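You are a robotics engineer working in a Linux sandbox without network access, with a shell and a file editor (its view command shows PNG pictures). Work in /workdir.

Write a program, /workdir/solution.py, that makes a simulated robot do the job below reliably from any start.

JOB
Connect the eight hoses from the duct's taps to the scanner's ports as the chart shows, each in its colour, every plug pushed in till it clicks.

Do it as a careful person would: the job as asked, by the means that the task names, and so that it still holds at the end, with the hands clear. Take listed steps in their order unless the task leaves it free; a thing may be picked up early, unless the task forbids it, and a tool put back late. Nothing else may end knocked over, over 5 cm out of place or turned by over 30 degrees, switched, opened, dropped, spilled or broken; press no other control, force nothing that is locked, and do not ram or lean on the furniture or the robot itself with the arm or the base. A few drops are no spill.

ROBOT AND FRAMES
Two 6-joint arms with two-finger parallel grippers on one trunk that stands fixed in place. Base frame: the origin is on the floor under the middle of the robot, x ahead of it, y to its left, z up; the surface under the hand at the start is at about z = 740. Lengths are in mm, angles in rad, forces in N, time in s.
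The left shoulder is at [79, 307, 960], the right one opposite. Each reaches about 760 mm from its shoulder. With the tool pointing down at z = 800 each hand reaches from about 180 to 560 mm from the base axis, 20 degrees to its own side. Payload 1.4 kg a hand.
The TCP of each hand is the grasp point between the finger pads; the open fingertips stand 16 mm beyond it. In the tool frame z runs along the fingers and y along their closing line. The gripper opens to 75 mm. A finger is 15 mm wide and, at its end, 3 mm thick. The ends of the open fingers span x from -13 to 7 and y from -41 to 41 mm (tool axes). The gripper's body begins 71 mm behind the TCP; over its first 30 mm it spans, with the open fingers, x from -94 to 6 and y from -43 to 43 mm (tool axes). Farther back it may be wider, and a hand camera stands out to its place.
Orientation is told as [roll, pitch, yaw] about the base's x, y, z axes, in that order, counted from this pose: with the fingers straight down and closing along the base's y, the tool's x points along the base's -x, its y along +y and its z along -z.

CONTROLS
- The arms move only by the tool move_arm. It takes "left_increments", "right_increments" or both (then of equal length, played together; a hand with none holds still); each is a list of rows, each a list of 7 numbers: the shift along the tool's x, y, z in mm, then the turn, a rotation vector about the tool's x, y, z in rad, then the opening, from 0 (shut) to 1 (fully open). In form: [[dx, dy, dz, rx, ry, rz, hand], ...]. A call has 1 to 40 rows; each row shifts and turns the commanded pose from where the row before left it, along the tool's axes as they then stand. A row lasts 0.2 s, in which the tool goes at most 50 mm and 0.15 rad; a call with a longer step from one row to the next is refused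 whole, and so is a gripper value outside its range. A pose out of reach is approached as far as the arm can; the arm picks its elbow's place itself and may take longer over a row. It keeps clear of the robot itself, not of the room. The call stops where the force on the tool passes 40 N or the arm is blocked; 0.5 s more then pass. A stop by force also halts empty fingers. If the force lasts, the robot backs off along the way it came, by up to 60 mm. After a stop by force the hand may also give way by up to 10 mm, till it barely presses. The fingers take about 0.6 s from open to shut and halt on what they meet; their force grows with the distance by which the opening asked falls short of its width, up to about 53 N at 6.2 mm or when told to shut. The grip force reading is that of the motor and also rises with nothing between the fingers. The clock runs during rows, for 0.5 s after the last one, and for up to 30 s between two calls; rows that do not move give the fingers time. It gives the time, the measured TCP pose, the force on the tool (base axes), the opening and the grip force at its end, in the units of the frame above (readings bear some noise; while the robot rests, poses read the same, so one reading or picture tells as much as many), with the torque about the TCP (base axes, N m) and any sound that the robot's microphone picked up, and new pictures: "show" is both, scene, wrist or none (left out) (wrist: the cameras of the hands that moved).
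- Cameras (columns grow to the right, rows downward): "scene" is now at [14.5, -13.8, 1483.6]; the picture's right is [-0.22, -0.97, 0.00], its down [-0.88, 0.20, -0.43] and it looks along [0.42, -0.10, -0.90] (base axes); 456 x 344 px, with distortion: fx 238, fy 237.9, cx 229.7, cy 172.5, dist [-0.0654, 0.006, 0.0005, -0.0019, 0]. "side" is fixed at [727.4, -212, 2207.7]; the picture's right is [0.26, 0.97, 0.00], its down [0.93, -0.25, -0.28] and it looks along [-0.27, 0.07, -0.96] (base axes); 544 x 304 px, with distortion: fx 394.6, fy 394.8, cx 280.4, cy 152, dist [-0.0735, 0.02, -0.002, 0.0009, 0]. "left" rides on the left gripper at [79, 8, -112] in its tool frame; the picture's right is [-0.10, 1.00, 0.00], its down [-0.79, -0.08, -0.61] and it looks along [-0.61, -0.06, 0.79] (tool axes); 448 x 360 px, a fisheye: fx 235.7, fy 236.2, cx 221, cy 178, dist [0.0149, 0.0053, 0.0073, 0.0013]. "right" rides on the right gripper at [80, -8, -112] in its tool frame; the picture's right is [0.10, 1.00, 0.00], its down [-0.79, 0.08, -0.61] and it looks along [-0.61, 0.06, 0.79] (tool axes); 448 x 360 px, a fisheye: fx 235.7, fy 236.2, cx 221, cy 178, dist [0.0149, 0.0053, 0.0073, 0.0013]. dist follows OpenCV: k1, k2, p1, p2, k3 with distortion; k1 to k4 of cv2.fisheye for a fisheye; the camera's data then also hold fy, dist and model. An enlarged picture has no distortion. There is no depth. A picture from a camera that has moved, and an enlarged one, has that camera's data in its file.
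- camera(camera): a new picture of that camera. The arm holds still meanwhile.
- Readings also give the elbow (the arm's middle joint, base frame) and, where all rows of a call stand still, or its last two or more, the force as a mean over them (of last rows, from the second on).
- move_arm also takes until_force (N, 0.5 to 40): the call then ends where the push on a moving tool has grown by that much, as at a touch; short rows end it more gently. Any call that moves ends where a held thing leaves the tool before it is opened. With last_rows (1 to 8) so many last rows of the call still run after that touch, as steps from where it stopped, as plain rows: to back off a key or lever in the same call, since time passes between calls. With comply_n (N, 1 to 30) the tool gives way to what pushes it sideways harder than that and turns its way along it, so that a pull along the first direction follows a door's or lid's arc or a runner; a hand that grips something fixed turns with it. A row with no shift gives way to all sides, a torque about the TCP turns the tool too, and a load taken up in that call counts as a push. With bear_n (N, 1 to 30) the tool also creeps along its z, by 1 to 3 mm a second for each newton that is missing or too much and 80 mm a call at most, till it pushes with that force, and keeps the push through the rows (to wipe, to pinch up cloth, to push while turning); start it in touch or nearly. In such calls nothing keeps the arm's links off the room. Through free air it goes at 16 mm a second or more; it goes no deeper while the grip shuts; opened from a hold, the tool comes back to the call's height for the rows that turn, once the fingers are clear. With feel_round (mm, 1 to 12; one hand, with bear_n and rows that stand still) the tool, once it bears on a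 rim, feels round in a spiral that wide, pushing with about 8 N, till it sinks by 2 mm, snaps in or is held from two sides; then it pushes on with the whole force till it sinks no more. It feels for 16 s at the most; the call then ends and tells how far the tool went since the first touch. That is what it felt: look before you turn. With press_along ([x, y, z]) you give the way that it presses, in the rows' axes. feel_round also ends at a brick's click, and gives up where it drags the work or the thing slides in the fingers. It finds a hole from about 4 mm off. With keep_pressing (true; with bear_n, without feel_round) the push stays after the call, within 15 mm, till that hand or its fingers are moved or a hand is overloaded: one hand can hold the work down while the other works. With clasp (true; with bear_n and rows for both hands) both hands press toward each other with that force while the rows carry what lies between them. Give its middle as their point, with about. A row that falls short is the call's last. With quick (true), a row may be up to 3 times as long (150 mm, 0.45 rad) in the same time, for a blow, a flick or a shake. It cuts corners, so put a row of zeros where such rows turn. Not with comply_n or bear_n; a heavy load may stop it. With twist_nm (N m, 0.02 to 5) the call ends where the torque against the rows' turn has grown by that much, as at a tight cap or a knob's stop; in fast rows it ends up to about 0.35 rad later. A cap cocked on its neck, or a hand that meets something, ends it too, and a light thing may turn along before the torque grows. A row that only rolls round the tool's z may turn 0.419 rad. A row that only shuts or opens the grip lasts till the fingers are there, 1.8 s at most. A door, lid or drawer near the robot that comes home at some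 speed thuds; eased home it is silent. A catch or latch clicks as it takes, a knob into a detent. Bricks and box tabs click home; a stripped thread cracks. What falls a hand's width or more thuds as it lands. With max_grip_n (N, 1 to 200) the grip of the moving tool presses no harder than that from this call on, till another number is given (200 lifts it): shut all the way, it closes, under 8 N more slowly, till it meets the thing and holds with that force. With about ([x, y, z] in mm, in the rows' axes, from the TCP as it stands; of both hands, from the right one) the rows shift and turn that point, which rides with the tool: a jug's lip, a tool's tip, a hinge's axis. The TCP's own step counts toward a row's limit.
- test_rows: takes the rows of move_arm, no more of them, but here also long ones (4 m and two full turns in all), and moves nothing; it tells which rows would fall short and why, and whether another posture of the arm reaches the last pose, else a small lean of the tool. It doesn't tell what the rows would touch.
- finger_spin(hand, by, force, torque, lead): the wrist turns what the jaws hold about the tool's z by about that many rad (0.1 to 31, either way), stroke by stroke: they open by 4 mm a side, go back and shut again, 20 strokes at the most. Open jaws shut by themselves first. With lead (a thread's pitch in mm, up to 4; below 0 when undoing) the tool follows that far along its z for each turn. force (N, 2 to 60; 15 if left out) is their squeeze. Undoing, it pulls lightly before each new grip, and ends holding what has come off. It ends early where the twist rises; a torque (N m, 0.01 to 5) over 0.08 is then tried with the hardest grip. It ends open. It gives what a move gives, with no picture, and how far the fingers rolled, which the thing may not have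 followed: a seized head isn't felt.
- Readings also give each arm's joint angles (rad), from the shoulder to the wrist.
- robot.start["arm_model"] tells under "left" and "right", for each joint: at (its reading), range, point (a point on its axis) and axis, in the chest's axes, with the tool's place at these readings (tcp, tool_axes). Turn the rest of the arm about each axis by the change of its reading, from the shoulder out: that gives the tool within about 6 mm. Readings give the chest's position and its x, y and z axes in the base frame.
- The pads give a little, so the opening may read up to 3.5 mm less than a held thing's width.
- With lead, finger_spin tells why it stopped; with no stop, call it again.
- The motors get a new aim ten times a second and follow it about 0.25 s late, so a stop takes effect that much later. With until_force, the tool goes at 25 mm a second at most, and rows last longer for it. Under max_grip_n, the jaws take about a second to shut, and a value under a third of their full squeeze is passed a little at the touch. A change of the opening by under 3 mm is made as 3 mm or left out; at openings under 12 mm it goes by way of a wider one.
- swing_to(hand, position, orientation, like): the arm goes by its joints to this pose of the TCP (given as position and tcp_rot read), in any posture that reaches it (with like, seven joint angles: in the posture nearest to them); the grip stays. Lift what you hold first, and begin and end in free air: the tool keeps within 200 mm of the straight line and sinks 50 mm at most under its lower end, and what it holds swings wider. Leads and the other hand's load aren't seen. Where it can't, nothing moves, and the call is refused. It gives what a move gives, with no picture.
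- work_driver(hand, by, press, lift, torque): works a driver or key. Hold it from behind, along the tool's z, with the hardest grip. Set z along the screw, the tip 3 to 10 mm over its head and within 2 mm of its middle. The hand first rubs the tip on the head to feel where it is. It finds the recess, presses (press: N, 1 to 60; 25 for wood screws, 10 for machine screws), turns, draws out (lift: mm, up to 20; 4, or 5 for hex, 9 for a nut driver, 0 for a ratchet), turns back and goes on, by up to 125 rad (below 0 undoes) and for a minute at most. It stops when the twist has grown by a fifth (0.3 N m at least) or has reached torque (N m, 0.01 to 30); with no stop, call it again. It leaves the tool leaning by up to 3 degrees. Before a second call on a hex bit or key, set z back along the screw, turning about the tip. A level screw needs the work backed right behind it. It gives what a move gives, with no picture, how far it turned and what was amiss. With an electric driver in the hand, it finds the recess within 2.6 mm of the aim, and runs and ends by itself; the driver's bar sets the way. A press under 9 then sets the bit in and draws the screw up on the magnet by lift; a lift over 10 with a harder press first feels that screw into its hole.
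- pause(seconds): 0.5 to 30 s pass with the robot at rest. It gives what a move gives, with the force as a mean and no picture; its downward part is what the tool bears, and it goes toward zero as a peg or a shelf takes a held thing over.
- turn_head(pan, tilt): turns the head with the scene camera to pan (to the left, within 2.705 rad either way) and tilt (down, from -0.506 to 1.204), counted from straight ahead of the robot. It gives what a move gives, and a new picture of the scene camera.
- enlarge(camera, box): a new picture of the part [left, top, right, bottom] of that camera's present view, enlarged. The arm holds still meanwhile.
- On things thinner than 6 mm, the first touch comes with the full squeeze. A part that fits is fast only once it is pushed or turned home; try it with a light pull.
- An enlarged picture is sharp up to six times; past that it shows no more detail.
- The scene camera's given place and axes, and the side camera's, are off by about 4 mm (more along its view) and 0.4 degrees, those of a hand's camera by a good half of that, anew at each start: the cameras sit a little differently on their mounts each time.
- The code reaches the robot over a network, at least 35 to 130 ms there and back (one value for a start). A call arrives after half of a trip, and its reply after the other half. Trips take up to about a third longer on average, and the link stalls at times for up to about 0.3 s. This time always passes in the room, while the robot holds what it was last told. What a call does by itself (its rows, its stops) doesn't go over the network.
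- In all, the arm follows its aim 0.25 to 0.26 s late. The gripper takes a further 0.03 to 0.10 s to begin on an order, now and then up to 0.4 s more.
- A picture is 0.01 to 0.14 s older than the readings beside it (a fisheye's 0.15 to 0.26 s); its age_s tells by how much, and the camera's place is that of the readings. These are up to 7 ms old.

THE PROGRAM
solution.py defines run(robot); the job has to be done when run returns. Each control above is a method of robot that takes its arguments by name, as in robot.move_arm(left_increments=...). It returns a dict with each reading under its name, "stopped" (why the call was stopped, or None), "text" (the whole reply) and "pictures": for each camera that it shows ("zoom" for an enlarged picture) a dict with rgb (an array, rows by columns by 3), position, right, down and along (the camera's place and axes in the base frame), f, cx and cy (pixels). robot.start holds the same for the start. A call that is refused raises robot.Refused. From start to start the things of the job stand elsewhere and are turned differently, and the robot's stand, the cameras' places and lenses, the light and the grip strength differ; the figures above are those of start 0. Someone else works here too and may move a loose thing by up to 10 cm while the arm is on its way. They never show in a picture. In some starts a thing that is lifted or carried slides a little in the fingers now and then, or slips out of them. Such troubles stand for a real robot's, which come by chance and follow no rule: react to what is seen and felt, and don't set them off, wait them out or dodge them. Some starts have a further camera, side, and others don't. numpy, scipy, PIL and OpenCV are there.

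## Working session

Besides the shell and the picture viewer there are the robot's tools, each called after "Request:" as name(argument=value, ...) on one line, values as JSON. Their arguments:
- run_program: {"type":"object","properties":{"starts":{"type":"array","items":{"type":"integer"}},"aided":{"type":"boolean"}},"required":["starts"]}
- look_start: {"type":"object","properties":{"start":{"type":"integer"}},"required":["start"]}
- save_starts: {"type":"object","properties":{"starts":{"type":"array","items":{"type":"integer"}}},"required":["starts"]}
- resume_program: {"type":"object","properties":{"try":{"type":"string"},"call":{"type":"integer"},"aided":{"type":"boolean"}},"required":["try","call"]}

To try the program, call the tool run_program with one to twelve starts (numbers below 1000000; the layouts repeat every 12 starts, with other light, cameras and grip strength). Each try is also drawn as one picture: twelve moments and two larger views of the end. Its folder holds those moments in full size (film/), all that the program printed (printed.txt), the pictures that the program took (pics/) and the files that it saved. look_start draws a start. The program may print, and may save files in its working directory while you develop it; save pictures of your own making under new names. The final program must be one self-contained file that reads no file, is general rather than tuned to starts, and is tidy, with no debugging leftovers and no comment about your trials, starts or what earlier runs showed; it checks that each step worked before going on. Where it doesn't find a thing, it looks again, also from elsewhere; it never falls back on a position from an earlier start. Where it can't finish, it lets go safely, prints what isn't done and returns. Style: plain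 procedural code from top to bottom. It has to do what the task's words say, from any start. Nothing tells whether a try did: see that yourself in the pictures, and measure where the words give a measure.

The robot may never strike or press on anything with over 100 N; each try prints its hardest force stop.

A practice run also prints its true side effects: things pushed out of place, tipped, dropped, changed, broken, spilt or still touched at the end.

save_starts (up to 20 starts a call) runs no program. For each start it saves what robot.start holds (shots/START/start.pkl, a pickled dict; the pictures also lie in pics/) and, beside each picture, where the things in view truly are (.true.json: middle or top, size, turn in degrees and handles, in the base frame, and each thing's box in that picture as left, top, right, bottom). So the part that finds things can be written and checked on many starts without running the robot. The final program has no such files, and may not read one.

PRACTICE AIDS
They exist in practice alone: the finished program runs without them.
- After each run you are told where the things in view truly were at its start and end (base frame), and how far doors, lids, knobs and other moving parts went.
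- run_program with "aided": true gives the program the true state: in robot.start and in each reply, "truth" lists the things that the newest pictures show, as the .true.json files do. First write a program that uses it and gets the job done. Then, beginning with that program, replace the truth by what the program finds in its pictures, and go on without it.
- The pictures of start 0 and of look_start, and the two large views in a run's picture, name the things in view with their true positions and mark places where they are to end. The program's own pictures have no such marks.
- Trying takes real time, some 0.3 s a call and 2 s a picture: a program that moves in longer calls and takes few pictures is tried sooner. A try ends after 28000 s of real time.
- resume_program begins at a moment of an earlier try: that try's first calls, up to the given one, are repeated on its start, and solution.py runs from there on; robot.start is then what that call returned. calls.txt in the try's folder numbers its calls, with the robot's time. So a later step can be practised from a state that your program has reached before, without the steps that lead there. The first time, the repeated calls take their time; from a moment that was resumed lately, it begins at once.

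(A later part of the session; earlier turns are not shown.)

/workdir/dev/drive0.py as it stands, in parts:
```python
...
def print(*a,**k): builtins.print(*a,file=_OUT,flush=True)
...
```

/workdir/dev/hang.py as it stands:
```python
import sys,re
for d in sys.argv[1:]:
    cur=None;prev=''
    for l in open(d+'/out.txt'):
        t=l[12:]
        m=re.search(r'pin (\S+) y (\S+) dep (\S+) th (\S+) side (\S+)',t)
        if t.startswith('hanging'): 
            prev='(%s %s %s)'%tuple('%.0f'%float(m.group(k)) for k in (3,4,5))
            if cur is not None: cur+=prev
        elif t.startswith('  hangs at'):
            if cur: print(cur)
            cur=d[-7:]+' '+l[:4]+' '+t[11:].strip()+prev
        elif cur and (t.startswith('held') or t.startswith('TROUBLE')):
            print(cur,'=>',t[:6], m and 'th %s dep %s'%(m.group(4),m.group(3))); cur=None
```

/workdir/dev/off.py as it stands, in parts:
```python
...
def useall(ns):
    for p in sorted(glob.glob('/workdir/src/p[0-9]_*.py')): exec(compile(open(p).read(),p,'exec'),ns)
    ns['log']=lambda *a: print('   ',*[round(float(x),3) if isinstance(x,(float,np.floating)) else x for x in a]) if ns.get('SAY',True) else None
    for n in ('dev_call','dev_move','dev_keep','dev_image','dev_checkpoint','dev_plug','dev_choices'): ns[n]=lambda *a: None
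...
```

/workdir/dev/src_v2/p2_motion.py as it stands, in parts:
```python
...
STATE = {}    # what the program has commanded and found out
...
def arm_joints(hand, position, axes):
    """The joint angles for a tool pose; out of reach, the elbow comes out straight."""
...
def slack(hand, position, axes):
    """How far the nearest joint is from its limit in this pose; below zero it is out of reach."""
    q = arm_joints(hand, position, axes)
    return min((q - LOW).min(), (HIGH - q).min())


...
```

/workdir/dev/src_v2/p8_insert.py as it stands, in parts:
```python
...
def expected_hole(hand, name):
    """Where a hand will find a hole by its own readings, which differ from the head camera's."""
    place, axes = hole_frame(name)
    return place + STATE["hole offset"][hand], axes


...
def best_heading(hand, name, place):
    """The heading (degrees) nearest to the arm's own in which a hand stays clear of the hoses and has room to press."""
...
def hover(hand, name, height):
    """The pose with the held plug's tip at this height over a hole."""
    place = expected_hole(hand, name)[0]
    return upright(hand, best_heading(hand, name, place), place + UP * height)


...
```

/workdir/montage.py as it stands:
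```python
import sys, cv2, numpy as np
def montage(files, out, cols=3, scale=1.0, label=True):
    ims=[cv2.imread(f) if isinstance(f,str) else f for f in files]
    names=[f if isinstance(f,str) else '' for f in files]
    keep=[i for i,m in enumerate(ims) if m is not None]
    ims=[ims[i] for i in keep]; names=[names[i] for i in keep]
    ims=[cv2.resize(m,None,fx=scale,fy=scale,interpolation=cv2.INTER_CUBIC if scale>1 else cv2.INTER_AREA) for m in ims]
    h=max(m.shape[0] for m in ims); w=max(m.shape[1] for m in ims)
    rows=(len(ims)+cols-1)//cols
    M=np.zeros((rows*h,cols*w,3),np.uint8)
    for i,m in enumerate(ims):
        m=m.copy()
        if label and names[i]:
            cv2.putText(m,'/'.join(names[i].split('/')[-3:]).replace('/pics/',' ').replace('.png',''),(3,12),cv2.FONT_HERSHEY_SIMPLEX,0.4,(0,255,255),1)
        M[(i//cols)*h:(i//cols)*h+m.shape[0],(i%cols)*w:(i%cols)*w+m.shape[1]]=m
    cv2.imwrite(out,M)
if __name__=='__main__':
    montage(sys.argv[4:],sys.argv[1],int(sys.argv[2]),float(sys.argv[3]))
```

View /workdir/tmp/m.png

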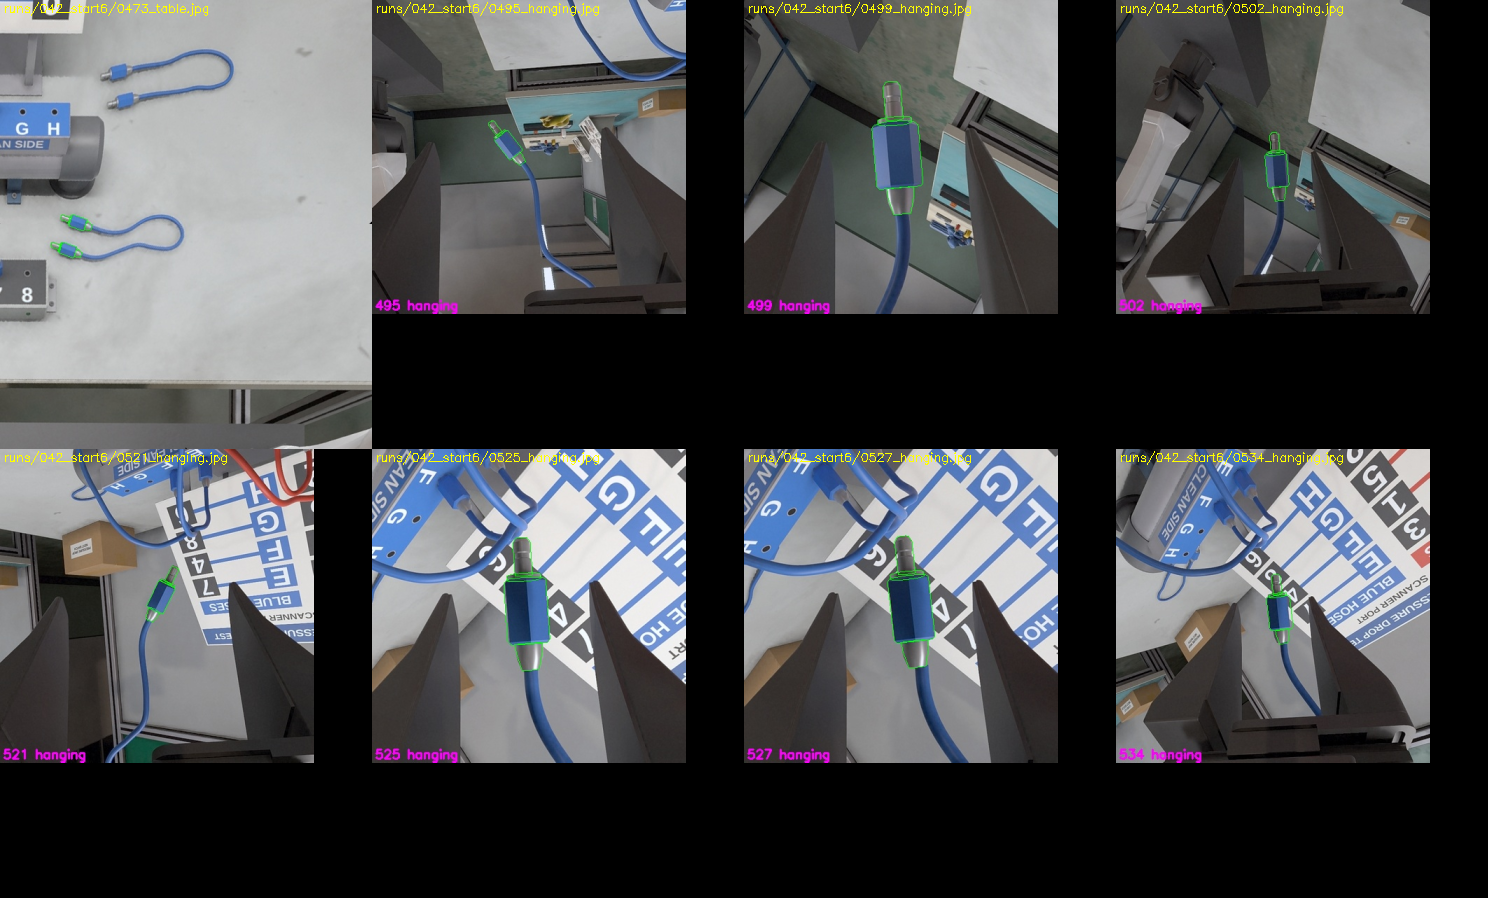

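```bash
cd /workdir; cat > tmp/t1.py <<'E'
import sys; sys.path.insert(0,'/workdir/dev')
from off import *
import zlib
ns={}; useall(ns); globals().update({k:v for k,v in ns.items() if not k.startswith('__')})
for run,c in (('042_start0',620),('042_start5',1092),('042_start1',790)):
    STATE.update(pickle.loads(zlib.decompress(open('/workdir/runs/%s/state_%04d.bin'%(run,c),'rb').read())))
    for hand,name in (('right','G'),('left','8')):
        print(run,hand,name,best_heading(hand,name,expected_hole(hand,name)[0]),[round(slack(hand,*hover(hand,name,h)),2) for h in (0,55,90,130,170)], arm_joints(hand,*hover(hand,name,170)))
E
python3 tmp/t1.py; awk '$1>=255 && $1<=465' runs/042_start5/out.txt | grep -v "slide\|track\|nudge" | cut -c1-200 | head -120
```

```text
042_start0 right G 40 [np.float64(0.79), np.float64(0.79), np.float64(0.79), np.float64(0.79), np.float64(0.79)] [-0.18  0.27  1.23  0.53  0.74  0.52]
042_start0 left 8 -42 [np.float64(0.47), np.float64(0.38), np.float64(0.25), np.float64(-0.15), np.float64(-0.15)] [-1.13  1.18  0.    0.84  0.31  0.25]
042_start5 right G 40 [np.float64(0.85), np.float64(0.85), np.float64(0.85), np.float64(0.85), np.float64(0.85)] [-0.17  0.13  1.41  0.61  0.68  0.6 ]
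042_start5 left 8 -42 [np.float64(0.59), np.float64(0.52), np.float64(0.42), np.float64(0.24), np.float64(-0.15)] [-1.23  1.17  0.    0.85  0.39  0.31]
042_start1 right G 40 [np.float64(0.83), np.float64(0.83), np.float64(0.83), np.float64(0.83), np.float64(0.83)] [-0.16  0.3   1.2   0.59  0.7   0.55]
042_start1 left 8 -42 [np.float64(0.49), np.float64(0.41), np.float64(0.31), np.float64(0.06), np.float64(-0.15)] [-1.12  1.19  0.    0.85  0.31  0.24]
 256  400.4   move l [496. -11. 930.] err [ -5.7   5.5 -14. ] [ 2.   2.1 -0.1] sag [  2  -5 -10 -30   3   2] F [-1.6, 0.8, -2.1]
 256  400.4   move r [331.  -8. 865.] err [ 9.1  5.5 12.5] [ 2.  -2.5 -0.7] sag [ 5  4  8 26 11  6] F [1.2, -1.2, 2.1]
 257  400.4 held l [500. -14. 912.] pin 3.9 y 0.3 dep 12.7 th 58.6 side 0.3 roll 3 mis 0.11 q 0.87 w 15.0
 258  400.4 find l B s 0.95 ahead -15.6 left -2.0 h 39.9 view -9.8 -1.5 lean 5.1 off [ 2.7 -4.3 -0.9] [-2.8  0.6 -2.3]
 259  404.4   move l [498.  -8. 895.] err [ 4.6 -2.   7.9] [-0.7 -1.4  0.1] sag [  2  -2  -5 -19   1   3] F [-0.3, 0.0, 0.1]
 260  404.4 watch l B s 0.91 ahead 2.2 left -1.4 h 27.7 view 6.6 0.8 lean 2.0 held [17.7  0.1 25.3]
 262  406.1 watch l B s 0.79 ahead 0.7 left -0.7 h 10.2 view 2.7 0.1 lean 0.8 held [17.8  0.1 25.6]
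 264  407.6 watch l B s 0.77 ahead -0.5 left 1.3 h 7.2 view 0.7 1.7 lean 0.5 held [17.7  0.1 25.9]
 266  408.9 watch l B s 0.76 ahead -2.7 left 1.1 h 4.6 view -1.9 0.9 lean 0.8 held [17.7  0.5 25.3]
 268  410.2 watch l B s 0.77 ahead -3.1 left -1.4 h 4.6 view -1.9 -1.6 lean 0.6 held [17.7  0.2 25.5]
 270  411.5 watch l B s 0.77 ahead -3.5 left -0.9 h 4.2 view -2.5 -1.2 lean 0.8 held [18.1  0.3 25.6]
 270  411.5 TRY l B ahead -3.5 left -0.9 h 4.2 skew -10 cam 23
 276  417.2 watch l B s 0.76 ahead -1.1 left 0.4 h -2.6 view -1.7 0.0 lean 1.1 held [17.6 -0.  26. ]
 276  417.2 ENTER left B 0 2.849 True
 277  417.2 held r [343.   3. 865.] pin 6.1 y -0.4 dep 11.5 th 53.8 side -0.4 roll 29 mis 0.07 q 0.86 w 13.0
 278  417.2 find r 1 s 0.98 ahead -14.5 left -5.0 h 58.9 view 2.6 -7.9 lean 3.8 off [-0.5  7.5  0.6] [ 2.   1.4 -0.6]
 279  422.2   move r [330.  -5. 832.] err [ 7.6 -0.6  5. ] [ 0.5 -1.8 -1. ] sag [ 9  6  8 30 24  1] F [1.5, -0.3, 3.8]
 280  422.2 watch r 1 s 0.98 ahead -4.0 left -6.5 h 25.4 view 4.8 -8.2 lean 2.2 held [19.2 -0.8 27.7]
 281  423.9   move r [329.  -4. 819.] err [11.6  5.6 13.8] [ 2.6 -3.  -0.9] sag [14 11 10 30 30  1] F [3.9, -1.4, 4.6]
 282  423.9 watch r 1 s 0.97 ahead 6.1 left -5.3 h 21.4 view 13.5 -8.1 lean 3.9 held [19.3 -0.7 27.9]
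 283  425.6   move r [328.  -4. 819.] err [11.4  5.9 13.2] [ 2.6 -3.  -1. ] sag [17 16 13 30 30  2] F [3.3, -1.3, 4.2]
 284  425.6 watch r 1 s 0.97 ahead 6.7 left -4.1 h 20.9 view 14.2 -6.7 lean 3.9 held [18.9 -0.6 27.9]
 285  427.3   move r [327.  -4. 819.] err [12.   6.3 13. ] [ 2.5 -3.  -1.1] sag [20 19 19 30 30  3] F [4.5, -2.9, 5.0]
 286  427.3 watch r 1 s 0.97 ahead 6.7 left -4.6 h 20.4 view 14.0 -7.1 lean 4.1 held [18.8 -0.5 28. ]
 287  429.1   move r [327.  -4. 819.] err [11.9  6.2 13.1] [ 2.6 -3.3 -1. ] sag [22 20 19 30 30  2] F [4.1, -2.2, 5.6]
 288  429.1 watch r 1 s 0.97 ahead 6.8 left -4.7 h 20.7 view 14.2 -7.2 lean 4.1 held [18.8 -0.6 28.1]
 289  430.7   move r [327.  -4. 818.] err [11.8  7.5 13.1] [ 2.8 -3.4 -1.2] sag [22 18 19 30 30  5] F [4.5, -2.0, 4.1]
 290  430.7 watch r 1 s 0.97 ahead 7.6 left -3.6 h 20.8 view 15.3 -6.0 lean 5.0 held [19.  -0.7 27.8]
 291  432.6   move r [327.  -4. 818.] err [13.   7.1 12.8] [ 2.3 -3.5 -1.3] sag [21 18 26 30 30  5] F [4.6, -1.5, 2.9]
 292  432.6 watch r 1 s 0.97 ahead 8.1 left -4.4 h 19.8 view 15.3 -6.8 lean 4.3 held [19.  -0.3 27.8]
 293  434.2   move r [328.  -4. 819.] err [10.4  4.1 12.5] [ 2.  -3.4 -1.4] sag [20 18 22 30 30  5] F [4.4, -0.1, 3.9]
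 294  434.2 watch r 1 s 0.97 ahead 3.5 left -5.2 h 20.2 view 10.8 -7.2 lean 6.2 held [19.2 -0.4 27.2]
 295  436.1   move r [329.  -2. 819.] err [11.3  6.5 12.5] [ 2.1 -3.5 -0.7] sag [20 22 23 30 30 -1] F [2.5, -2.5, 4.4]
 296  436.1 watch r 1 s 0.97 ahead 6.8 left -4.4 h 19.8 view 14.0 -6.8 lean 3.9 held [19.3 -0.5 27.3]
 297  437.8   move r [329.  -2. 819.] err [12.1  5.2 11.2] [ 2.2 -3.2 -1.4] sag [20 23 23 30 30  0] F [3.6, -1.3, 5.2]
 298  437.8 watch r 1 s 0.97 ahead 6.4 left -5.6 h 18.6 view 13.1 -7.8 lean 4.5 held [19.5 -0.5 26.9]
 299  439.7   move r [329.  -2. 819.] err [12.2  5.2 11.2] [ 2.2 -3.4 -1.2] sag [21 23 22 30 30  0] F [3.5, -2.7, 5.2]
 300  439.7 watch r 1 s 0.97 ahead 6.9 left -5.6 h 18.3 view 13.4 -7.9 lean 4.1 held [19.3 -0.6 26.9]
 301  441.3   move r [329.  -2. 819.] err [11.7  6.4 11.4] [ 2.2 -3.2 -1.4] sag [21 23 22 30 30  3] F [3.2, -2.9, 5.8]
 302  441.3 watch r 1 s 0.97 ahead 7.4 left -4.8 h 18.5 view 14.1 -7.0 lean 3.9 held [19.6 -0.5 26.8]
 303  443.9   move r [341.   4. 880.] err [ -5.4  -6.7 -11. ] [-2.   1.8  0. ] sag [ 5 -2  4  3 11  6] F [-0.6, -0.9, 0.0]
 304  443.9 held r [344.   6. 862.] pin 6.4 y -0.9 dep 11.9 th 54.1 side 0.5 roll 28 mis 0.06 q 0.86 w 13.0
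 305  443.9 find r 1 s 0.98 ahead -13.3 left -2.1 h 55.3 view 3.6 -4.6 lean 3.0 off [0.3 7.5 1.3] [ 2.1  1.2 -0.7]
 306  447.9   move r [328.  -6. 833.] err [6.  3.1 8.6] [ 1.3 -1.7 -0.5] sag [ 6  5  5 21 18  6] F [1.2, 0.3, 2.1]
 307  447.9 watch r 1 s 0.97 ahead -4.6 left -2.1 h 29.7 view 6.3 -3.9 lean 2.8 held [19.1 -0.7 27.4]
 308  449.6   move r [328.  -6. 819.] err [10.7  7.1 16.1] [ 2.6 -2.9 -0.6] sag [ 7 16 12 30 28  5] F [1.9, -1.9, 4.0]
 309  449.6 watch r 1 s 0.97 ahead 3.8 left -3.5 h 23.7 view 12.4 -6.0 lean 5.0 held [19.4 -0.4 27.8]
 310  451.4   move r [328.  -5. 819.] err [11.8  6.6 13.9] [ 2.5 -2.7 -0.7] sag [14 21 18 30 30  5] F [2.1, -1.6, 3.7]
 311  451.4 watch r 1 s 0.97 ahead 5.2 left -4.5 h 21.6 view 12.8 -7.0 lean 4.0 held [19.  -0.9 27.7]
 312  453.1   move r [327.  -4. 819.] err [11.5  5.6 12.2] [ 2.3 -3.  -0.9] sag [19 23 20 30 30  3] F [4.0, -1.8, 4.3]
 313  453.1 watch r 1 s 0.97 ahead 4.8 left -4.6 h 20.3 view 12.1 -6.9 lean 3.8 held [19.1 -0.6 27.9]
 314  454.7   move r [327.  -5. 818.] err [11.9  5.6 11.9] [ 2.3 -3.2 -1.2] sag [21 24 22 30 30  3] F [4.5, -1.7, 5.1]
 315  454.7 watch r 1 s 0.97 ahead 5.4 left -5.4 h 19.0 view 12.2 -7.6 lean 3.5 held [19.  -0.8 27.8]
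 316  456.5   move r [326.  -5. 818.] err [11.9  5.2 11.7] [ 2.1 -3.2 -1.3] sag [21 24 24 30 30  3] F [4.7, -0.7, 5.1]
 317  456.5 watch r 1 s 0.97 ahead 4.4 left -5.1 h 19.1 view 11.4 -7.2 lean 4.8 held [19.1 -0.7 27.3]
 318  458.4   move r [327.  -4. 818.] err [11.7  5.4 11.3] [ 2.3 -3.5 -1.1] sag [21 24 22 30 30  3] F [2.8, -2.5, 4.3]
 319  458.4 watch r 1 s 0.97 ahead 5.2 left -5.1 h 18.8 view 12.0 -7.3 lean 3.1 held [18.6 -0.5 27.5]
 320  460.1   move r [327.  -5. 818.] err [11.4  5.5 11.6] [ 2.2 -3.3 -1.4] sag [21 24 23 30 30  3] F [4.7, -1.8, 6.2]
 321  460.1 watch r 1 s 0.97 ahead 4.1 left -5.1 h 19.1 view 11.0 -7.1 lean 5.9 held [19.3 -0.5 27. ]
 322  462.0   move r [328.  -4. 818.] err [12.3  5.5 11. ] [ 2.3 -3.6 -1.1] sag [23 24 21 30 30 -1] F [4.3, -3.3, 4.1]
 323  462.0 watch r 1 s 0.97 ahead 6.3 left -5.4 h 18.0 view 12.7 -7.6 lean 3.9 held [19.1 -0.3 27.4]
 324  463.7   move r [327.  -4. 819.] err [10.8  5.9 12. ] [ 2.3 -3.2 -1.4] sag [21 27 20 30 30  3] F [5.1, -1.9, 4.7]
 325  463.7 watch r 1 s 0.97 ahead 4.9 left -4.4 h 19.0 view 12.0 -6.3 lean 2.7 held [19.  -0.4 27.8]
 326  465.4   move r [327.  -5. 819.] err [11.8  4.7 11. ] [ 1.7 -3.1 -1.5] sag [21 27 24 30 30  3] F [4.6, -0.2, 5.5]
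 327  465.4 watch r 1 s 0.97 ahead 3.9 left -5.4 h 18.6 view 10.7 -7.3 lean 4.4 held [19.2 -0.6 27.3]
 328  467.0   move r [327.  -4. 818.] err [11.2  6.5 11.4] [ 2.1 -3.2 -1.3] sag [19 27 28 30 30  5] F [3.4, -2.1, 5.4]
 329  467.0 watch r 1 s 0.97 ahead 6.2 left -4.5 h 18.6 view 13.0 -6.6 lean 3.1 held [19.  -0.7 27.8]
 330  469.6   move r [339.   2. 880.] err [ -6.9  -7.2 -11.9] [-2.   1.6  0.1] sag [ 5  0 -3  9 11  6] F [1.4, -0.3, -0.1]
 331  469.6 held r [340.   3. 862.] pin 6.1 y -0.6 dep 11.6 th 53.8 side -0.2 roll 30 mis 0.06 q 0.85 w 12.9
 332  469.6 find r 1 s 0.97 ahead -16.7 left -1.3 h 54.7 view 0.4 -3.4 lean 1.9 off [0.2 7.2 1.5] [ 2.   1.2 -0.7]
 333  473.6   move r [329.  -6. 833.] err [5.5 3.7 8.3] [ 0.8 -1.5 -0.5] sag [ 3  7  4 15 22  4] F [0.4, 0.1, 1.3]
 334  473.6 watch r 1 s 0.97 ahead -4.4 left -1.1 h 29.3 view 6.4 -2.9 lean 2.2 held [18.9 -0.6 27.7]
 335  475.2   move r [329.  -6. 819.] err [11.3  7.3 14.6] [ 2.6 -3.1 -0.5] sag [ 6 12  8 30 30  4] F [2.0, -1.2, 2.3]
 336  475.2 watch r 1 s 0.97 ahead 5.2 left -4.4 h 22.4 view 13.1 -7.1 lean 4.3 held [19.4 -0.8 27.3]
 337  476.9   move r [328.  -4. 819.] err [11.8  5.  13. ] [ 2.5 -2.6 -0.8] sag [16 19  8 30 30  2] F [2.7, -2.4, 3.3]
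 338  476.9 watch r 1 s 0.97 ahead 4.9 left -5.1 h 20.5 view 12.1 -7.6 lean 4.5 held [19.1 -0.7 27.4]
 339  478.5   move r [328.  -4. 819.] err [12.2  8.5 13.6] [ 2.7 -2.7 -0.5] sag [20 21 18 30 30  2] F [3.0, -2.0, 4.4]
 340  478.5 watch r 1 s 0.97 ahead 7.6 left -2.9 h 20.9 view 15.3 -5.6 lean 4.9 held [19.3 -0.6 27.3]
 341  480.4   move r [328.  -3. 819.] err [12.3  8.1 12.6] [ 2.5 -3.2 -0.8] sag [23 21 24 30 30  2] F [2.8, -2.4, 4.1]
 342  480.4 watch r 1 s 0.97 ahead 7.2 left -3.6 h 20.0 view 14.5 -6.0 lean 4.2 held [19.1 -0.4 27.1]
 343  482.1   move r [328.  -3. 819.] err [11.4  6.3 11.5] [ 2.4 -3.3 -1.2] sag [23 21 24 30 30  2] F [4.7, -2.0, 5.4]
 344  482.1 watch r 1 s 0.97 ahead 6.5 left -4.6 h 18.9 view 13.4 -6.8 lean 3.9 held [19.3 -0.8 27.1]
 345  483.8   move r [327.  -3. 819.] err [11.5  5.6 11.2] [ 2.3 -3.3 -1.1] sag [23 21 23 30 30  2] F [4.2, -1.6, 4.8]
 346  483.8 watch r 1 s 0.97 ahead 5.6 left -4.7 h 18.5 view 12.4 -6.8 lean 3.8 held [19.1 -0.7 27.4]
 347  485.4   move r [327.  -4. 818.] err [11.7  5.2 10.8] [ 2.1 -3.3 -1.3] sag [23 21 22 30 30  2] F [4.4, -1.2, 5.3]
 348  485.4 watch r 1 s 0.97 ahead 5.6 left -5.1 h 18.2 view 12.2 -7.2 lean 3.1 held [19.  -0.6 27.6]
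 349  487.0   move r [327.  -4. 818.] err [10.9  4.4 11. ] [ 1.8 -3.2 -1.6] sag [21 24 22 30 30  3] F [3.6, -0.4, 5.1]
 350  487.0 watch r 1 s 0.97 ahead 4.4 left -5.4 h 17.9 view 10.9 -7.3 lean 2.9 held [19.  -0.5 27.8]
 351  488.7   move r [327.  -5. 818.] err [11.6  4.1 10. ] [ 1.5 -3.2 -1.4] sag [21 22 25 30 30  3] F [3.1, -0.4, 5.4]
 352  488.7 watch r 1 s 0.97 ahead 4.0 left -6.0 h 17.9 view 10.3 -8.0 lean 4.7 held [19.  -0.6 27.1]
 353  490.6   move r [328.  -4. 818.] err [11.3  5.5 11.2] [ 2.2 -3.4 -1.3] sag [21 22 23 30 30  3] F [3.4, -1.7, 4.4]
 354  490.6 watch r 1 s 0.97 ahead 5.7 left -5.0 h 18.1 view 12.3 -7.1 lean 3.3 held [19.  -0.6 27.5]
 355  492.3   move r [327.  -4. 819.] err [10.9  4.5 10.6] [ 2.  -3.2 -1.5] sag [21 22 22 30 30  4] F [4.0, -1.2, 5.1]
 356  492.3 watch r 1 s 0.97 ahead 3.9 left -5.5 h 18.2 view 10.6 -7.4 lean 5.1 held [19.2 -0.7 27.1]
 357  494.7   move r [338.   0. 879.] err [ -5.7  -6.8 -11.4] [-2.   1.6 -0.1] sag [ 5 -1  0  8 11  6] F [-0.6, 0.0, 0.2]
 358  494.7 held r [340.   1. 862.] pin 6.2 y -0.4 dep 11.2 th 54.2 side -0.4 roll -29 mis 0.06 q 0.86 w 12.9
 359  494.7 find r 1 s 0.97 ahead -16.8 left -2.7 h 54.7 view 0.1 -4.8 lean 1.8 off [-0.2  6.7  1.6] [ 1.9  1.3 -0.8]
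 360  499.0   move r [329.  -6. 833.] err [5.1 3.9 7.7] [ 1.  -1.6 -0.4] sag [ 3  4  4 22 20  6] F [1.2, 0.7, 2.9]
 361  499.0 watch r 1 s 0.97 ahead -4.2 left 0.2 h 29.0 view 6.7 -1.5 lean 3.0 held [19.1 -0.7 27.4]
 362  500.7   move r [330.  -6. 819.] err [10.1  8.4 14.6] [ 2.4 -3.  -0.3] sag [ 2 10  4 30 27  2] F [1.3, -1.1, 3.0]
 363  500.7 watch r 1 s 0.97 ahead 5.8 left -3.5 h 22.1 view 13.7 -6.1 lean 4.0 held [18.8 -0.7 27.7]
 364  502.3   move r [328.  -5. 819.] err [10.6  5.5 12.6] [ 2.4 -2.4 -0.8] sag [10 18 10 30 30  4] F [2.8, -0.4, 3.6]
 365  502.3 watch r 1 s 0.97 ahead 4.6 left -3.5 h 20.3 view 12.0 -5.8 lean 3.6 held [19.  -0.6 27.5]
 366  504.0   move r [328.  -5. 818.] err [11.1  5.5 12. ] [ 2.3 -2.7 -0.5] sag [18 20 15 30 30  0] F [4.1, -0.8, 4.4]
 367  504.0 watch r 1 s 0.97 ahead 4.7 left -4.6 h 19.2 view 11.6 -6.9 lean 2.6 held [19.1 -0.2 27.6]
 368  505.7   move r [327.  -5. 818.] err [10.7  5.  11.6] [ 2.1 -2.9 -1.2] sag [19 23 16 30 30  2] F [4.0, -1.6, 5.4]
 369  505.7 watch r 1 s 0.97 ahead 3.9 left -5.4 h 19.1 view 10.9 -7.3 lean 4.4 held [19.1 -0.7 27.4]
 370  507.4   move r [327.  -4. 818.] err [11.5  6.2 11.3] [ 1.9 -2.9 -1.5] sag [17 23 23 30 30  5] F [2.7, -1.5, 3.7]
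 371  507.4 watch r 1 s 0.97 ahead 5.4 left -4.1 h 18.5 view 12.2 -6.1 lean 4.1 held [19.  -0.5 27.3]
 372  509.0   move r [328.  -4. 818.] err [11.3  5.6 10.9] [ 2.1 -3.3 -1.1] sag [17 23 24 30 30  2] F [3.7, -2.2, 3.8]
 373  509.0 watch r 1 s 0.97 ahead 6.0 left -5.0 h 17.9 view 12.5 -7.2 lean 2.6 held [19.  -0.9 27.9]
 374  510.6   move r [327.  -5. 818.] err [11.1  2.2  9.4] [ 1.6 -2.8 -1.4] sag [21 24 24 30 30  1] F [3.4, -0.4, 5.1]
 375  510.6 watch r 1 s 0.97 ahead 2.8 left -6.7 h 17.2 view 8.8 -8.5 lean 3.5 held [19.  -0.6 28. ]
 376  512.2   move r [327.  -5. 818.] err [10.   5.6 11.1] [ 2.1 -3.1 -1.4] sag [18 24 24 30 30  4] F [2.9, -2.8, 3.7]
 377  512.2 watch r 1 s 0.97 ahead 4.6 left -4.1 h 18.2 view 11.3 -6.1 lean 3.2 held [19.  -0.6 28. ]
 378  513.9   move r [327.  -5. 818.] err [10.   2.7 10.1] [ 1.8 -2.9 -1.4] sag [18 27 21 30 30  4] F [4.3, -1.6, 4.4]
 379  513.9 watch r 1 s 0.97 ahead 2.5 left -5.7 h 17.5 view 8.9 -7.4 lean 3.5 held [19.  -0.7 28.1]
 380  515.5   move r [327.  -5. 818.] err [10.9  4.2 10.1] [ 1.7 -3.  -1.5] sag [18 26 22 30 30  4] F [2.4, -2.2, 4.3]
 381  515.5 watch r 1 s 0.97 ahead 4.3 left -5.2 h 17.2 view 10.5 -7.1 lean 3.7 held [18.8 -0.3 27.9]
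 382  517.2   move r [327.  -5. 818.] err [10.9  4.7 10.3] [ 1.6 -2.9 -1.2] sag [18 26 27 30 30  2] F [4.2, -1.9, 2.5]
```

```bash
cd /workdir; awk '$1>=205 && $1<=256' runs/042_start5/out.txt | cut -c1-170; python3 montage.py tmp/m.png 4 0.7 runs/042_start5/{0213_hanging,0253_held,0254_held,0257_held,0258_find,0277_held,0278_find,0290_watch}.jpg; ls runs/042_start5/film
```

```text
 207  319.1 hanging r [ 353.   -2. 1066.] pin -33.5 y -8.6 dep 147.3 th 45.7 side -25.9 roll -3 mis 0.06 q 0.00 w 74.5
 207  319.1   hangs at [ 8. -2. 41.] -15 90
 209  321.6 hanging r [ 352.   12. 1070.] pin 4.3 y 1.3 dep 82.3 th 55.9 side -25.7 roll 1 mis 0.03 q 0.93 w 74.5
 211  325.7 hanging r [ 353.   13. 1072.] pin 7.9 y -1.3 dep 35.8 th 53.6 side -0.0 roll 1 mis 0.03 q 0.88 w 42.4
 213  328.4 hanging r [ 352.   13. 1072.] pin 5.3 y -1.0 dep 10.7 th 53.6 side 0.3 roll -0 mis 0.03 q 0.91 w 42.4
 214  330.9 LOST right 28.2
 214  330.9 TROUBLE the fingers did not close on the plug
 216  333.3 ====== ('B', '1', 'red')
 216  333.3 checkpoint
 219  340.0 hanging r [ 353.  -38. 1057.] pin -22.5 y -5.8 dep 111.5 th 10.2 side -17.3 roll -15 mis 0.11 q 0.00 w 75.0
 219  340.0   hangs at [  8. -38.  32.] -15 90
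 221  342.1 hanging r [ 350.   10. 1060.] pin 7.1 y 3.1 dep 117.4 th 58.4 side -22.9 roll -2 mis 0.03 q 0.91 w 75.0
 223  345.4 hanging r [ 350.   10. 1063.] pin 7.4 y -2.9 dep 34.0 th 53.4 side 0.3 roll -2 mis 0.02 q 0.86 w 42.0
 225  348.1 hanging r [ 351.   21. 1063.] pin 6.1 y -2.4 dep 20.9 th 58.7 side 1.4 roll -11 mis 0.04 q 0.86 w 42.0
 228  352.4 hanging r [ 357.   36. 1065.] pin 6.7 y -6.1 dep 26.2 th 58.1 side 1.1 roll -22 mis 0.05 q 0.84 w 42.0
 231  357.0 hanging r [ 368.   53. 1067.] pin 7.5 y -10.0 dep 25.9 th 60.4 side 0.5 roll 28 mis 0.06 q 0.85 w 42.0
 234  361.4 hanging r [ 377.   63. 1070.] pin 6.6 y -10.3 dep 20.2 th 60.9 side 3.4 roll 14 mis 0.09 q 0.74 w 42.0
 243  377.6 hanging r [ 405.    0. 1064.] pin -27.0 y 13.5 dep 129.0 th 37.5 side 17.1 roll -23 mis 0.05 q 0.00 w 75.0
 243  377.6   hangs at [-25.   0.  39.] 78 34
 245  379.8 hanging r [ 402.    3. 1063.] pin 4.7 y 4.3 dep 71.1 th 31.9 side 19.2 roll 17 mis 0.05 q 0.78 w 75.0
 247  383.4 hanging r [ 405.    5. 1063.] pin 10.6 y -0.7 dep 35.5 th 57.4 side -0.2 roll 23 mis 0.03 q 0.87 w 42.0
 249  386.1 hanging r [ 404.    5. 1063.] pin 6.0 y 1.9 dep 12.1 th 54.3 side -0.5 roll 24 mis 0.04 q 0.90 w 42.0
 251  388.1 held r [ 406.    4. 1063.] pin 6.0 y -0.2 dep 11.8 th 54.0 side 0.2 roll 27 mis 0.08 q 0.84 w 13.3
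 253  393.4 held l [ 432.   95. 1049.] pin 3.8 y 0.3 dep 12.2 th 58.9 side -0.3 roll 4 mis 0.06 q 0.88 w 15.0
 254  393.4 held r [ 370.  -95. 1045.] pin 6.0 y -0.9 dep 11.5 th 54.0 side 0.3 roll 26 mis 0.06 q 0.90 w 13.3
 254  393.4 faults [np.float64(0.75), np.float64(0.33)]
 254  393.4 checkpoint
 256  400.4   move l [496. -11. 930.] err [ -5.7   5.5 -14. ] [ 2.   2.1 -0.1] sag [  2  -5 -10 -30   3   2] F [-1.6, 0.8, -2.1]
 256  400.4   move r [331.  -8. 865.] err [ 9.1  5.5 12.5] [ 2.  -2.5 -0.7] sag [ 5  4  8 26 11  6] F [1.2, -1.2, 2.1]
00_0s.png
01_100s.png
02_196s.png
03_438s.png
04_636s.png
05_932s.png
06_1160s.png
07_1477s.png
08_1594s.png
09_1820s.png
10_1983s.png
11_2171s.png
```

View /workdir/tmp/m.png

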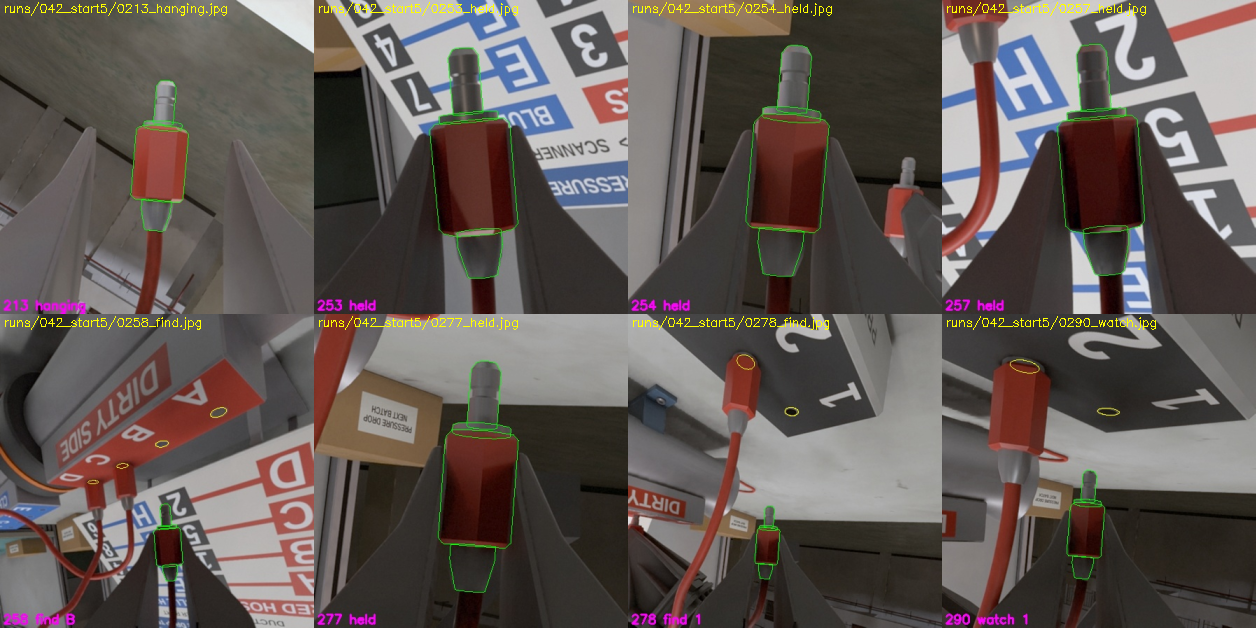

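```bash
cd /workdir; python3 - <<'E'
import cv2
im=cv2.imread('runs/042_start5/film/03_438s.png'); print(im.shape)
h,w=im.shape[:2]
cv2.imwrite('tmp/m.png',cv2.resize(im,None,fx=1.6,fy=1.6,interpolation=cv2.INTER_CUBIC))
E
python3 dev/hang.py runs/042_start* | awk '{print $0}' | head -5; grep -h "hangs at" runs/042_start*/out.txt | grep -- "-15 90" | sed 's/.*\[//; s/\].*//' | awk '{print $3}' | sort -n | tr '\n' ' '
```

```text
(400, 640, 3)
_start0   34 [-34.  -9.  -6.] -15 90(142 61 9)(74 64 8)(40 54 -0)(11 54 0) => held r th 53.4 dep 10.5
_start0  105 [ 11. -21.  26.] -15 90(129 15 -13)(116 58 -13)(38 52 0)(14 54 -0)(8 56 1) => held r th 56.4 dep 8.8
_start0  181 [ 12. -18.  22.] -15 90(131 21 -13)(113 58 -13)(37 52 0)(14 53 -1)(8 56 1) => held r th 56.1 dep 7.1
_start0  273 [ 11. -18.  26.] -15 90(132 19 -13)(114 58 -12)(37 51 -0)(15 53 -0)(7 57 1) => held r th 56.6 dep 7.7
_start0  354 [ 28. -20.  10.] -15 90(170 52 12)(76 58 12)(33 55 1)(10 55 -0) => held l th 54.7 dep 11.1
-39. -38. -33. -30. -29. -28. -24. -24. -24. -24. -23. -21. -21. -20. -20. -19. -19. -19. -19. -18. -18. -18. -17. -17. -17. -16. -14. -14. -13. -10. -7. -7. -6. -4. -2. -1. -1. -1. -1. -0. -0. 1. 2. 3. 3. 4. 5. 5. 5. 5. 6. 6. 8. 8. 8. 10. 11. 11. 11. 11. 12. 12. 12. 13. 15. 16. 16. 16. 17. 17. 17. 18. 19. 19. 19. 19. 20. 20. 20. 20. 21. 21. 21. 21. 22. 23. 23. 24. 24. 26. 26. 26. 28. 29. 29. 31. 31. 32. 34. 34. 34. 34. 35. 37. 38. 40. 40. 41. 41. 42. 43. 55. 58. 92. Exception ignored on flushing sys.stdout:
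BrokenPipeError: [Errno 32] Broken pipe
```

View /workdir/tmp/m.png

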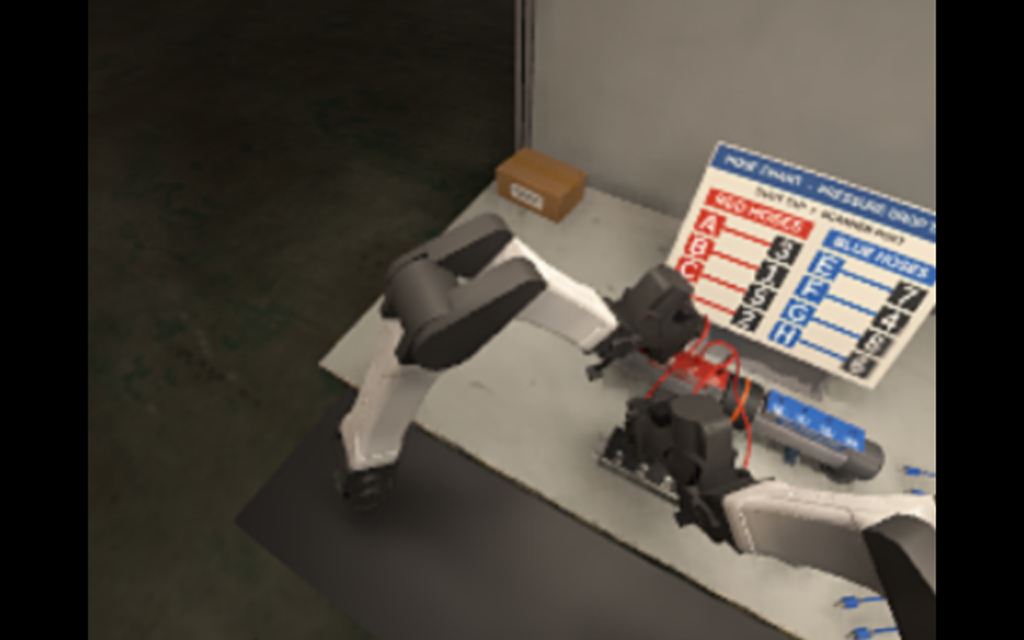

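```bash
cd /workdir; awk '$1>=1078 && $1<=1145' runs/042_start1/out.txt | grep -v "track\|nudge" | cut -c1-200; echo; awk '$1>=225 && $1<=270' runs/042_start8/out.txt | grep -v "track\|nudge\|slide" | cut -c1-260
```

```text
1078 1723.9 hanging l [ 369.  -21. 1028.] pin 15.7 y 0.8 dep 30.0 th 42.8 side -1.0 roll -7 mis 0.02 q 0.88 w 41.8
1080 1727.2 hanging l [ 373.  -21. 1028.] pin 9.2 y 4.0 dep 11.7 th 54.2 side -0.5 roll -8 mis 0.03 q 0.91 w 41.8
1082 1729.2 held l [ 369.  -22. 1027.] pin 9.0 y 0.4 dep 12.3 th 54.7 side 0.0 roll -8 mis 0.06 q 0.91 w 14.4
1084 1735.5 held l [ 370.   96. 1043.] pin 8.8 y -0.1 dep 12.1 th 54.2 side -0.5 roll -8 mis 0.14 q 0.88 w 14.4
1085 1735.5 held r [ 429.  -95. 1049.] pin 8.4 y -0.8 dep 14.7 th 59.5 side 0.1 roll 7 mis 0.09 q 0.88 w 14.4
1085 1735.5 faults [np.float64(0.41), np.float64(0.75)]
1085 1735.5 checkpoint
1088 1743.9 held r [ 563. -320.  932.] pin 8.8 y 0.3 dep 15.2 th 59.1 side 0.1 roll 9 mis 0.13 q 0.86 w 14.4
1089 1743.9 find r H s 0.97 ahead -5.5 left 5.2 h 55.2 view 3.6 3.9 lean 1.8 off [6.5 5.  3.4] [-0.5 -2.4 -0.4]
1091 1748.2 watch r H s 0.91 ahead -2.9 left -0.9 h 21.2 view 0.3 -1.3 lean 0.2 held [19.9  0.1 30.4]
1093 1749.8 watch r H s 0.82 ahead -0.9 left -0.6 h 6.5 view 0.1 -0.7 lean 0.2 held [20.1  0.2 30.1]
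1093 1749.8 TRY r H ahead -0.9 left -0.6 h 6.5 skew 37 cam 25
1094 1751.5    slide 2.0 [-0.4 -0.5 -0.9]
1095 1752.2    slide 3.5 [-0.3 -0.6 -1. ]
1096 1753.0    slide 5.0 [ 0.4  0.1 -1.2]
1097 1753.7    slide 6.5 [ 1.5  0.3 -1.1]
1098 1754.5    slide 8.0 [ 3.5  0.  -1.3]
1100 1756.0 watch r H s 0.85 ahead 2.5 left -1.1 h 0.3 view 1.4 -2.4 lean 1.5 held [20.7  0.1 29.2]
1100 1756.0 ENTER right H 0 -0.492 False
1102 1758.2 held r [ 562. -324.  922.] pin 8.5 y 0.2 dep 15.0 th 60.1 side -0.1 roll 10 mis 0.12 q 0.87 w 14.4
1103 1758.2 find r H s 0.96 ahead -5.2 left 1.2 h 44.2 view 1.4 0.8 lean 2.0 off [6.1 4.8 4.6] [-0.7 -2.4 -0.6]
1105 1762.1 watch r H s 0.91 ahead -5.2 left -0.2 h 25.2 view -0.8 0.3 lean 0.8 held [20.3  0.1 29.5]
1107 1763.7 watch r H s 0.82 ahead -0.9 left -1.1 h 7.5 view -0.1 -1.3 lean 0.5 held [20.2  0.1 29.7]
1109 1764.9 watch r H s 0.81 ahead -0.8 left -0.3 h 6.3 view 0.3 -0.6 lean 0.5 held [20.3  0.3 29.8]
1109 1764.9 TRY r H ahead -0.8 left -0.3 h 6.3 skew 37 cam 22
1110 1766.5    slide 2.0 [-0.5 -0.6 -1.3]
1111 1767.2    slide 3.5 [-0.5 -0.4 -1.3]
1112 1768.0    slide 5.0 [-0.3 -0.4 -1.6]
1113 1768.7    slide 6.5 [-0.2 -0.2 -1.8]
1114 1769.5    slide 8.0 [-0.   0.1 -1.8]
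1115 1770.2    slide 9.5 [ 0.1  0.3 -1.9]
1116 1771.0    slide 11.0 [ 0.8  0.5 -2.3]
1117 1771.7    slide 12.5 [ 1.3  0.8 -2.1]
1118 1772.5    slide 14.0 [ 3.5  1.8 -2.4]
1119 1773.2    slide 15.5 [ 4.5  2.  -2.6]
1121 1774.8 watch r H s 0.88 ahead 2.3 left 0.9 h -2.5 view 1.9 -0.4 lean 2.2 held [20.6  0.2 29.4]
1121 1774.8 ENTER right H 0 2.217 True
1122 1774.8 held l [ 392. -203.  848.] pin 8.8 y 0.2 dep 12.1 th 54.5 side 0.3 roll -9 mis 0.06 q 0.82 w 14.4
1123 1774.8 find l 6 s 0.95 ahead -14.1 left -4.0 h 53.2 view -2.1 -1.8 lean 3.4 off [  4.8  17.1 -11.3] [1.7 2.9 1. ]
1125 1779.7 watch l 6 s 0.95 ahead -4.7 left -3.1 h 19.2 view 0.2 -2.8 lean 1.0 held [21.2 -0.  29.8]
1127 1781.4 watch l 6 s 0.94 ahead -2.0 left 0.3 h 7.1 view 0.2 0.4 lean 0.3 held [20.9  0.3 29.3]
1127 1781.4 TRY l 6 ahead -2.0 left 0.3 h 7.1 skew 14 cam 50
1128 1783.1    slide 2.0 [-1.4  0.9 -0.5]
1129 1783.8    slide 3.5 [-1.3  1.1 -0.8]
1130 1784.6    slide 5.0 [ 0.9  0.2 -2.3]
1131 1785.4    slide 6.5 [ 1.4  0.1 -3. ]
1132 1786.1    slide 8.0 [ 1.5  0.3 -3.1]
1133 1786.9    slide 9.5 [ 1.6  0.3 -3.4]
1135 1788.4 watch l 6 s 0.93 ahead 1.4 left 0.1 h -3.3 view 0.4 -0.1 lean 1.1 held [20.5  0.1 30.1]
1135 1788.4 ENTER left 6 0 3.116 True
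1135 1788.4   press 28
1137 1791.2 watch r H s 0.85 ahead 3.1 left 1.2 h -4.9 view 2.2 -0.3 lean 1.2 held [19.9  0.2 29.7]
1137 1791.2   depth 4.688
1139 1793.4 held r [ 563. -321.  927.] pin 8.5 y 0.0 dep 15.0 th 67.9 side -0.0 roll 30 mis 0.12 q 0.85 w 12.9
1139 1793.4 TROUBLE the plug has shifted in the fingers
1142 1800.2   move l [ 362. -174. 1010.] err [ 0.1  0.6 -9.9] [ 0.9  0.5 -0.2] sag [ -1 -15  -1   2  -3   1] F [-1.7, 2.0, -1.3]
1144 1805.7   parked left [ -1.  10. -14.  -0.   2.  -1.]
1145 1806.5   parked right [-2. 11. -7. -4. -0.  7.]

 225  323.7 hanging r [ 327.  -10. 1000.] pin 8.5 y 0.2 dep 9.0 th 54.7 side 0.2 roll -22 mis 0.02 q 0.85 w 42.0
 227  325.8 held r [330. -10. 999.] pin 8.8 y 0.0 dep 7.5 th 54.7 side -0.0 roll -30 mis 0.04 q 0.86 w 13.0
 229  331.9 held l [ 429.   95. 1048.] pin 6.7 y -0.0 dep 12.5 th 55.7 side -0.3 roll -1 mis 0.10 q 0.87 w 15.0
 230  331.9 held r [ 370.  -97. 1044.] pin 9.2 y 0.1 dep 7.3 th 54.8 side 0.4 roll 29 mis 0.04 q 0.88 w 12.9
 230  331.9 faults [np.float64(0.47), np.float64(0.36)]
 230  331.9 checkpoint
 233  339.0 held l [459.  78. 937.] pin 6.6 y 0.0 dep 12.4 th 55.2 side -0.3 roll -1 mis 0.10 q 0.87 w 15.0
 234  339.0 find l B s 0.97 ahead -4.9 left -1.1 h 56.1 view 1.4 0.1 lean 2.0 off [ 5.6 -4.5  7.6] [-1.7 -1.9  0. ]
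 236  343.0 watch l B s 0.92 ahead -2.7 left 0.5 h 19.6 view 0.9 1.1 lean 0.7 held [19.2 -0.3 28.5]
 238  344.6 watch l B s 0.85 ahead -1.0 left 0.3 h 6.4 view 0.3 0.5 lean 0.5 held [19.3 -0.  28.5]
 238  344.6 TRY l B ahead -1.0 left 0.3 h 6.4 skew -19 cam 27
 242  348.6 watch l B s 0.82 ahead 0.6 left -0.2 h -2.7 view -0.0 -0.3 lean 0.6 held [18.6 -0.4 28.6]
 242  348.6 ENTER left B 0 2.713 True
 243  348.6 held r [290.  96. 853.] pin 9.0 y 0.0 dep 7.3 th 54.3 side 0.2 roll 29 mis 0.04 q 0.92 w 12.9
 244  348.6 find r 1 s 0.94 ahead -18.6 left 8.4 h 57.7 view -2.2 5.4 lean 3.3 off [ 10.1  -3.3 -10.7] [ 0.2  2.9 -0.7]
 246  353.0 watch r 1 s 0.96 ahead -7.0 left 3.8 h 15.6 view -1.6 3.0 lean 0.7 held [24.   0.  26.4]
 248  354.4 watch r 1 s 0.95 ahead -2.6 left 0.4 h 5.7 view -0.4 0.2 lean 0.2 held [24.   0.2 26. ]
 248  354.4 TRY r 1 ahead -2.6 left 0.4 h 5.7 skew -11 cam 46
 254  359.9 watch r 1 s 0.94 ahead -1.0 left -0.2 h -3.5 view -2.4 -0.6 lean 1.4 held [24.  -0.1 26.5]
 254  359.9 ENTER right 1 0 3.995 True
 254  359.9   press 28
 255  359.9   !! move_arm ['heard: snap']
 255  362.5 SEAT left B 28
 258  366.8   press 18
 260  369.1 watch r 1 s 0.95 ahead 1.3 left -0.1 h -7.9 view -2.1 -0.2 lean 0.7 held [24.1  0.2 25.9]
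 260  369.1   depth 8.223
 262  373.7   move r [295.  88. 800.] err [-11.7  -6.7  -2.6] [-1.4  2.3  0.1] sag [ -7   9 -13 -30 -10  14] F [-5.9, -3.3, 0.8]
 263  373.7 standing r [296.  87. 798.] pin -7.7 y -5.5 dep 9.9 th 22.3 side -3.0 roll 29 mis 0.05 q 0.76 w 26.6
 264  375.6   move r [292.  83. 807.] err [ -8.1  -2.1 -10. ] [-1.1  2.2  0.1] sag [-10  -8 -10 -30 -25  25] F [-3.1, 0.9, -1.0]
 265  375.6 standing r [297.  88. 798.] pin -8.0 y -4.9 dep 10.9 th 24.4 side -1.3 roll 28 mis 0.06 q 0.79 w 26.6
 266  377.4   move r [293.  84. 808.] err [-8.1 -4.1 -8.7] [-0.8  2.   0.1] sag [-13 -21 -18 -30 -30  30] F [-3.4, 0.0, -2.8]
 267  377.4 standing r [301.  92. 795.] pin -7.2 y -4.2 dep 18.9 th 28.3 side -0.8 roll 28 mis 0.06 q 0.83 w 26.6
 268  377.4   !! move_arm ['right hand out of reach, approached as far as the arm can: row 2 (row 2: the arm would meet the other arm; short by 6.0 mm and 0.017 rad)']
 268  378.9   move r [298.  89. 805.] err [ 5.9 -3.2 11.5] [ 1.4 -2.3 -0.3] sag [-13 -21 -18 -30 -30  30] F [-4.6, -2.2, -0.3]
 268  378.9 TROUBLE an arm was held up
```

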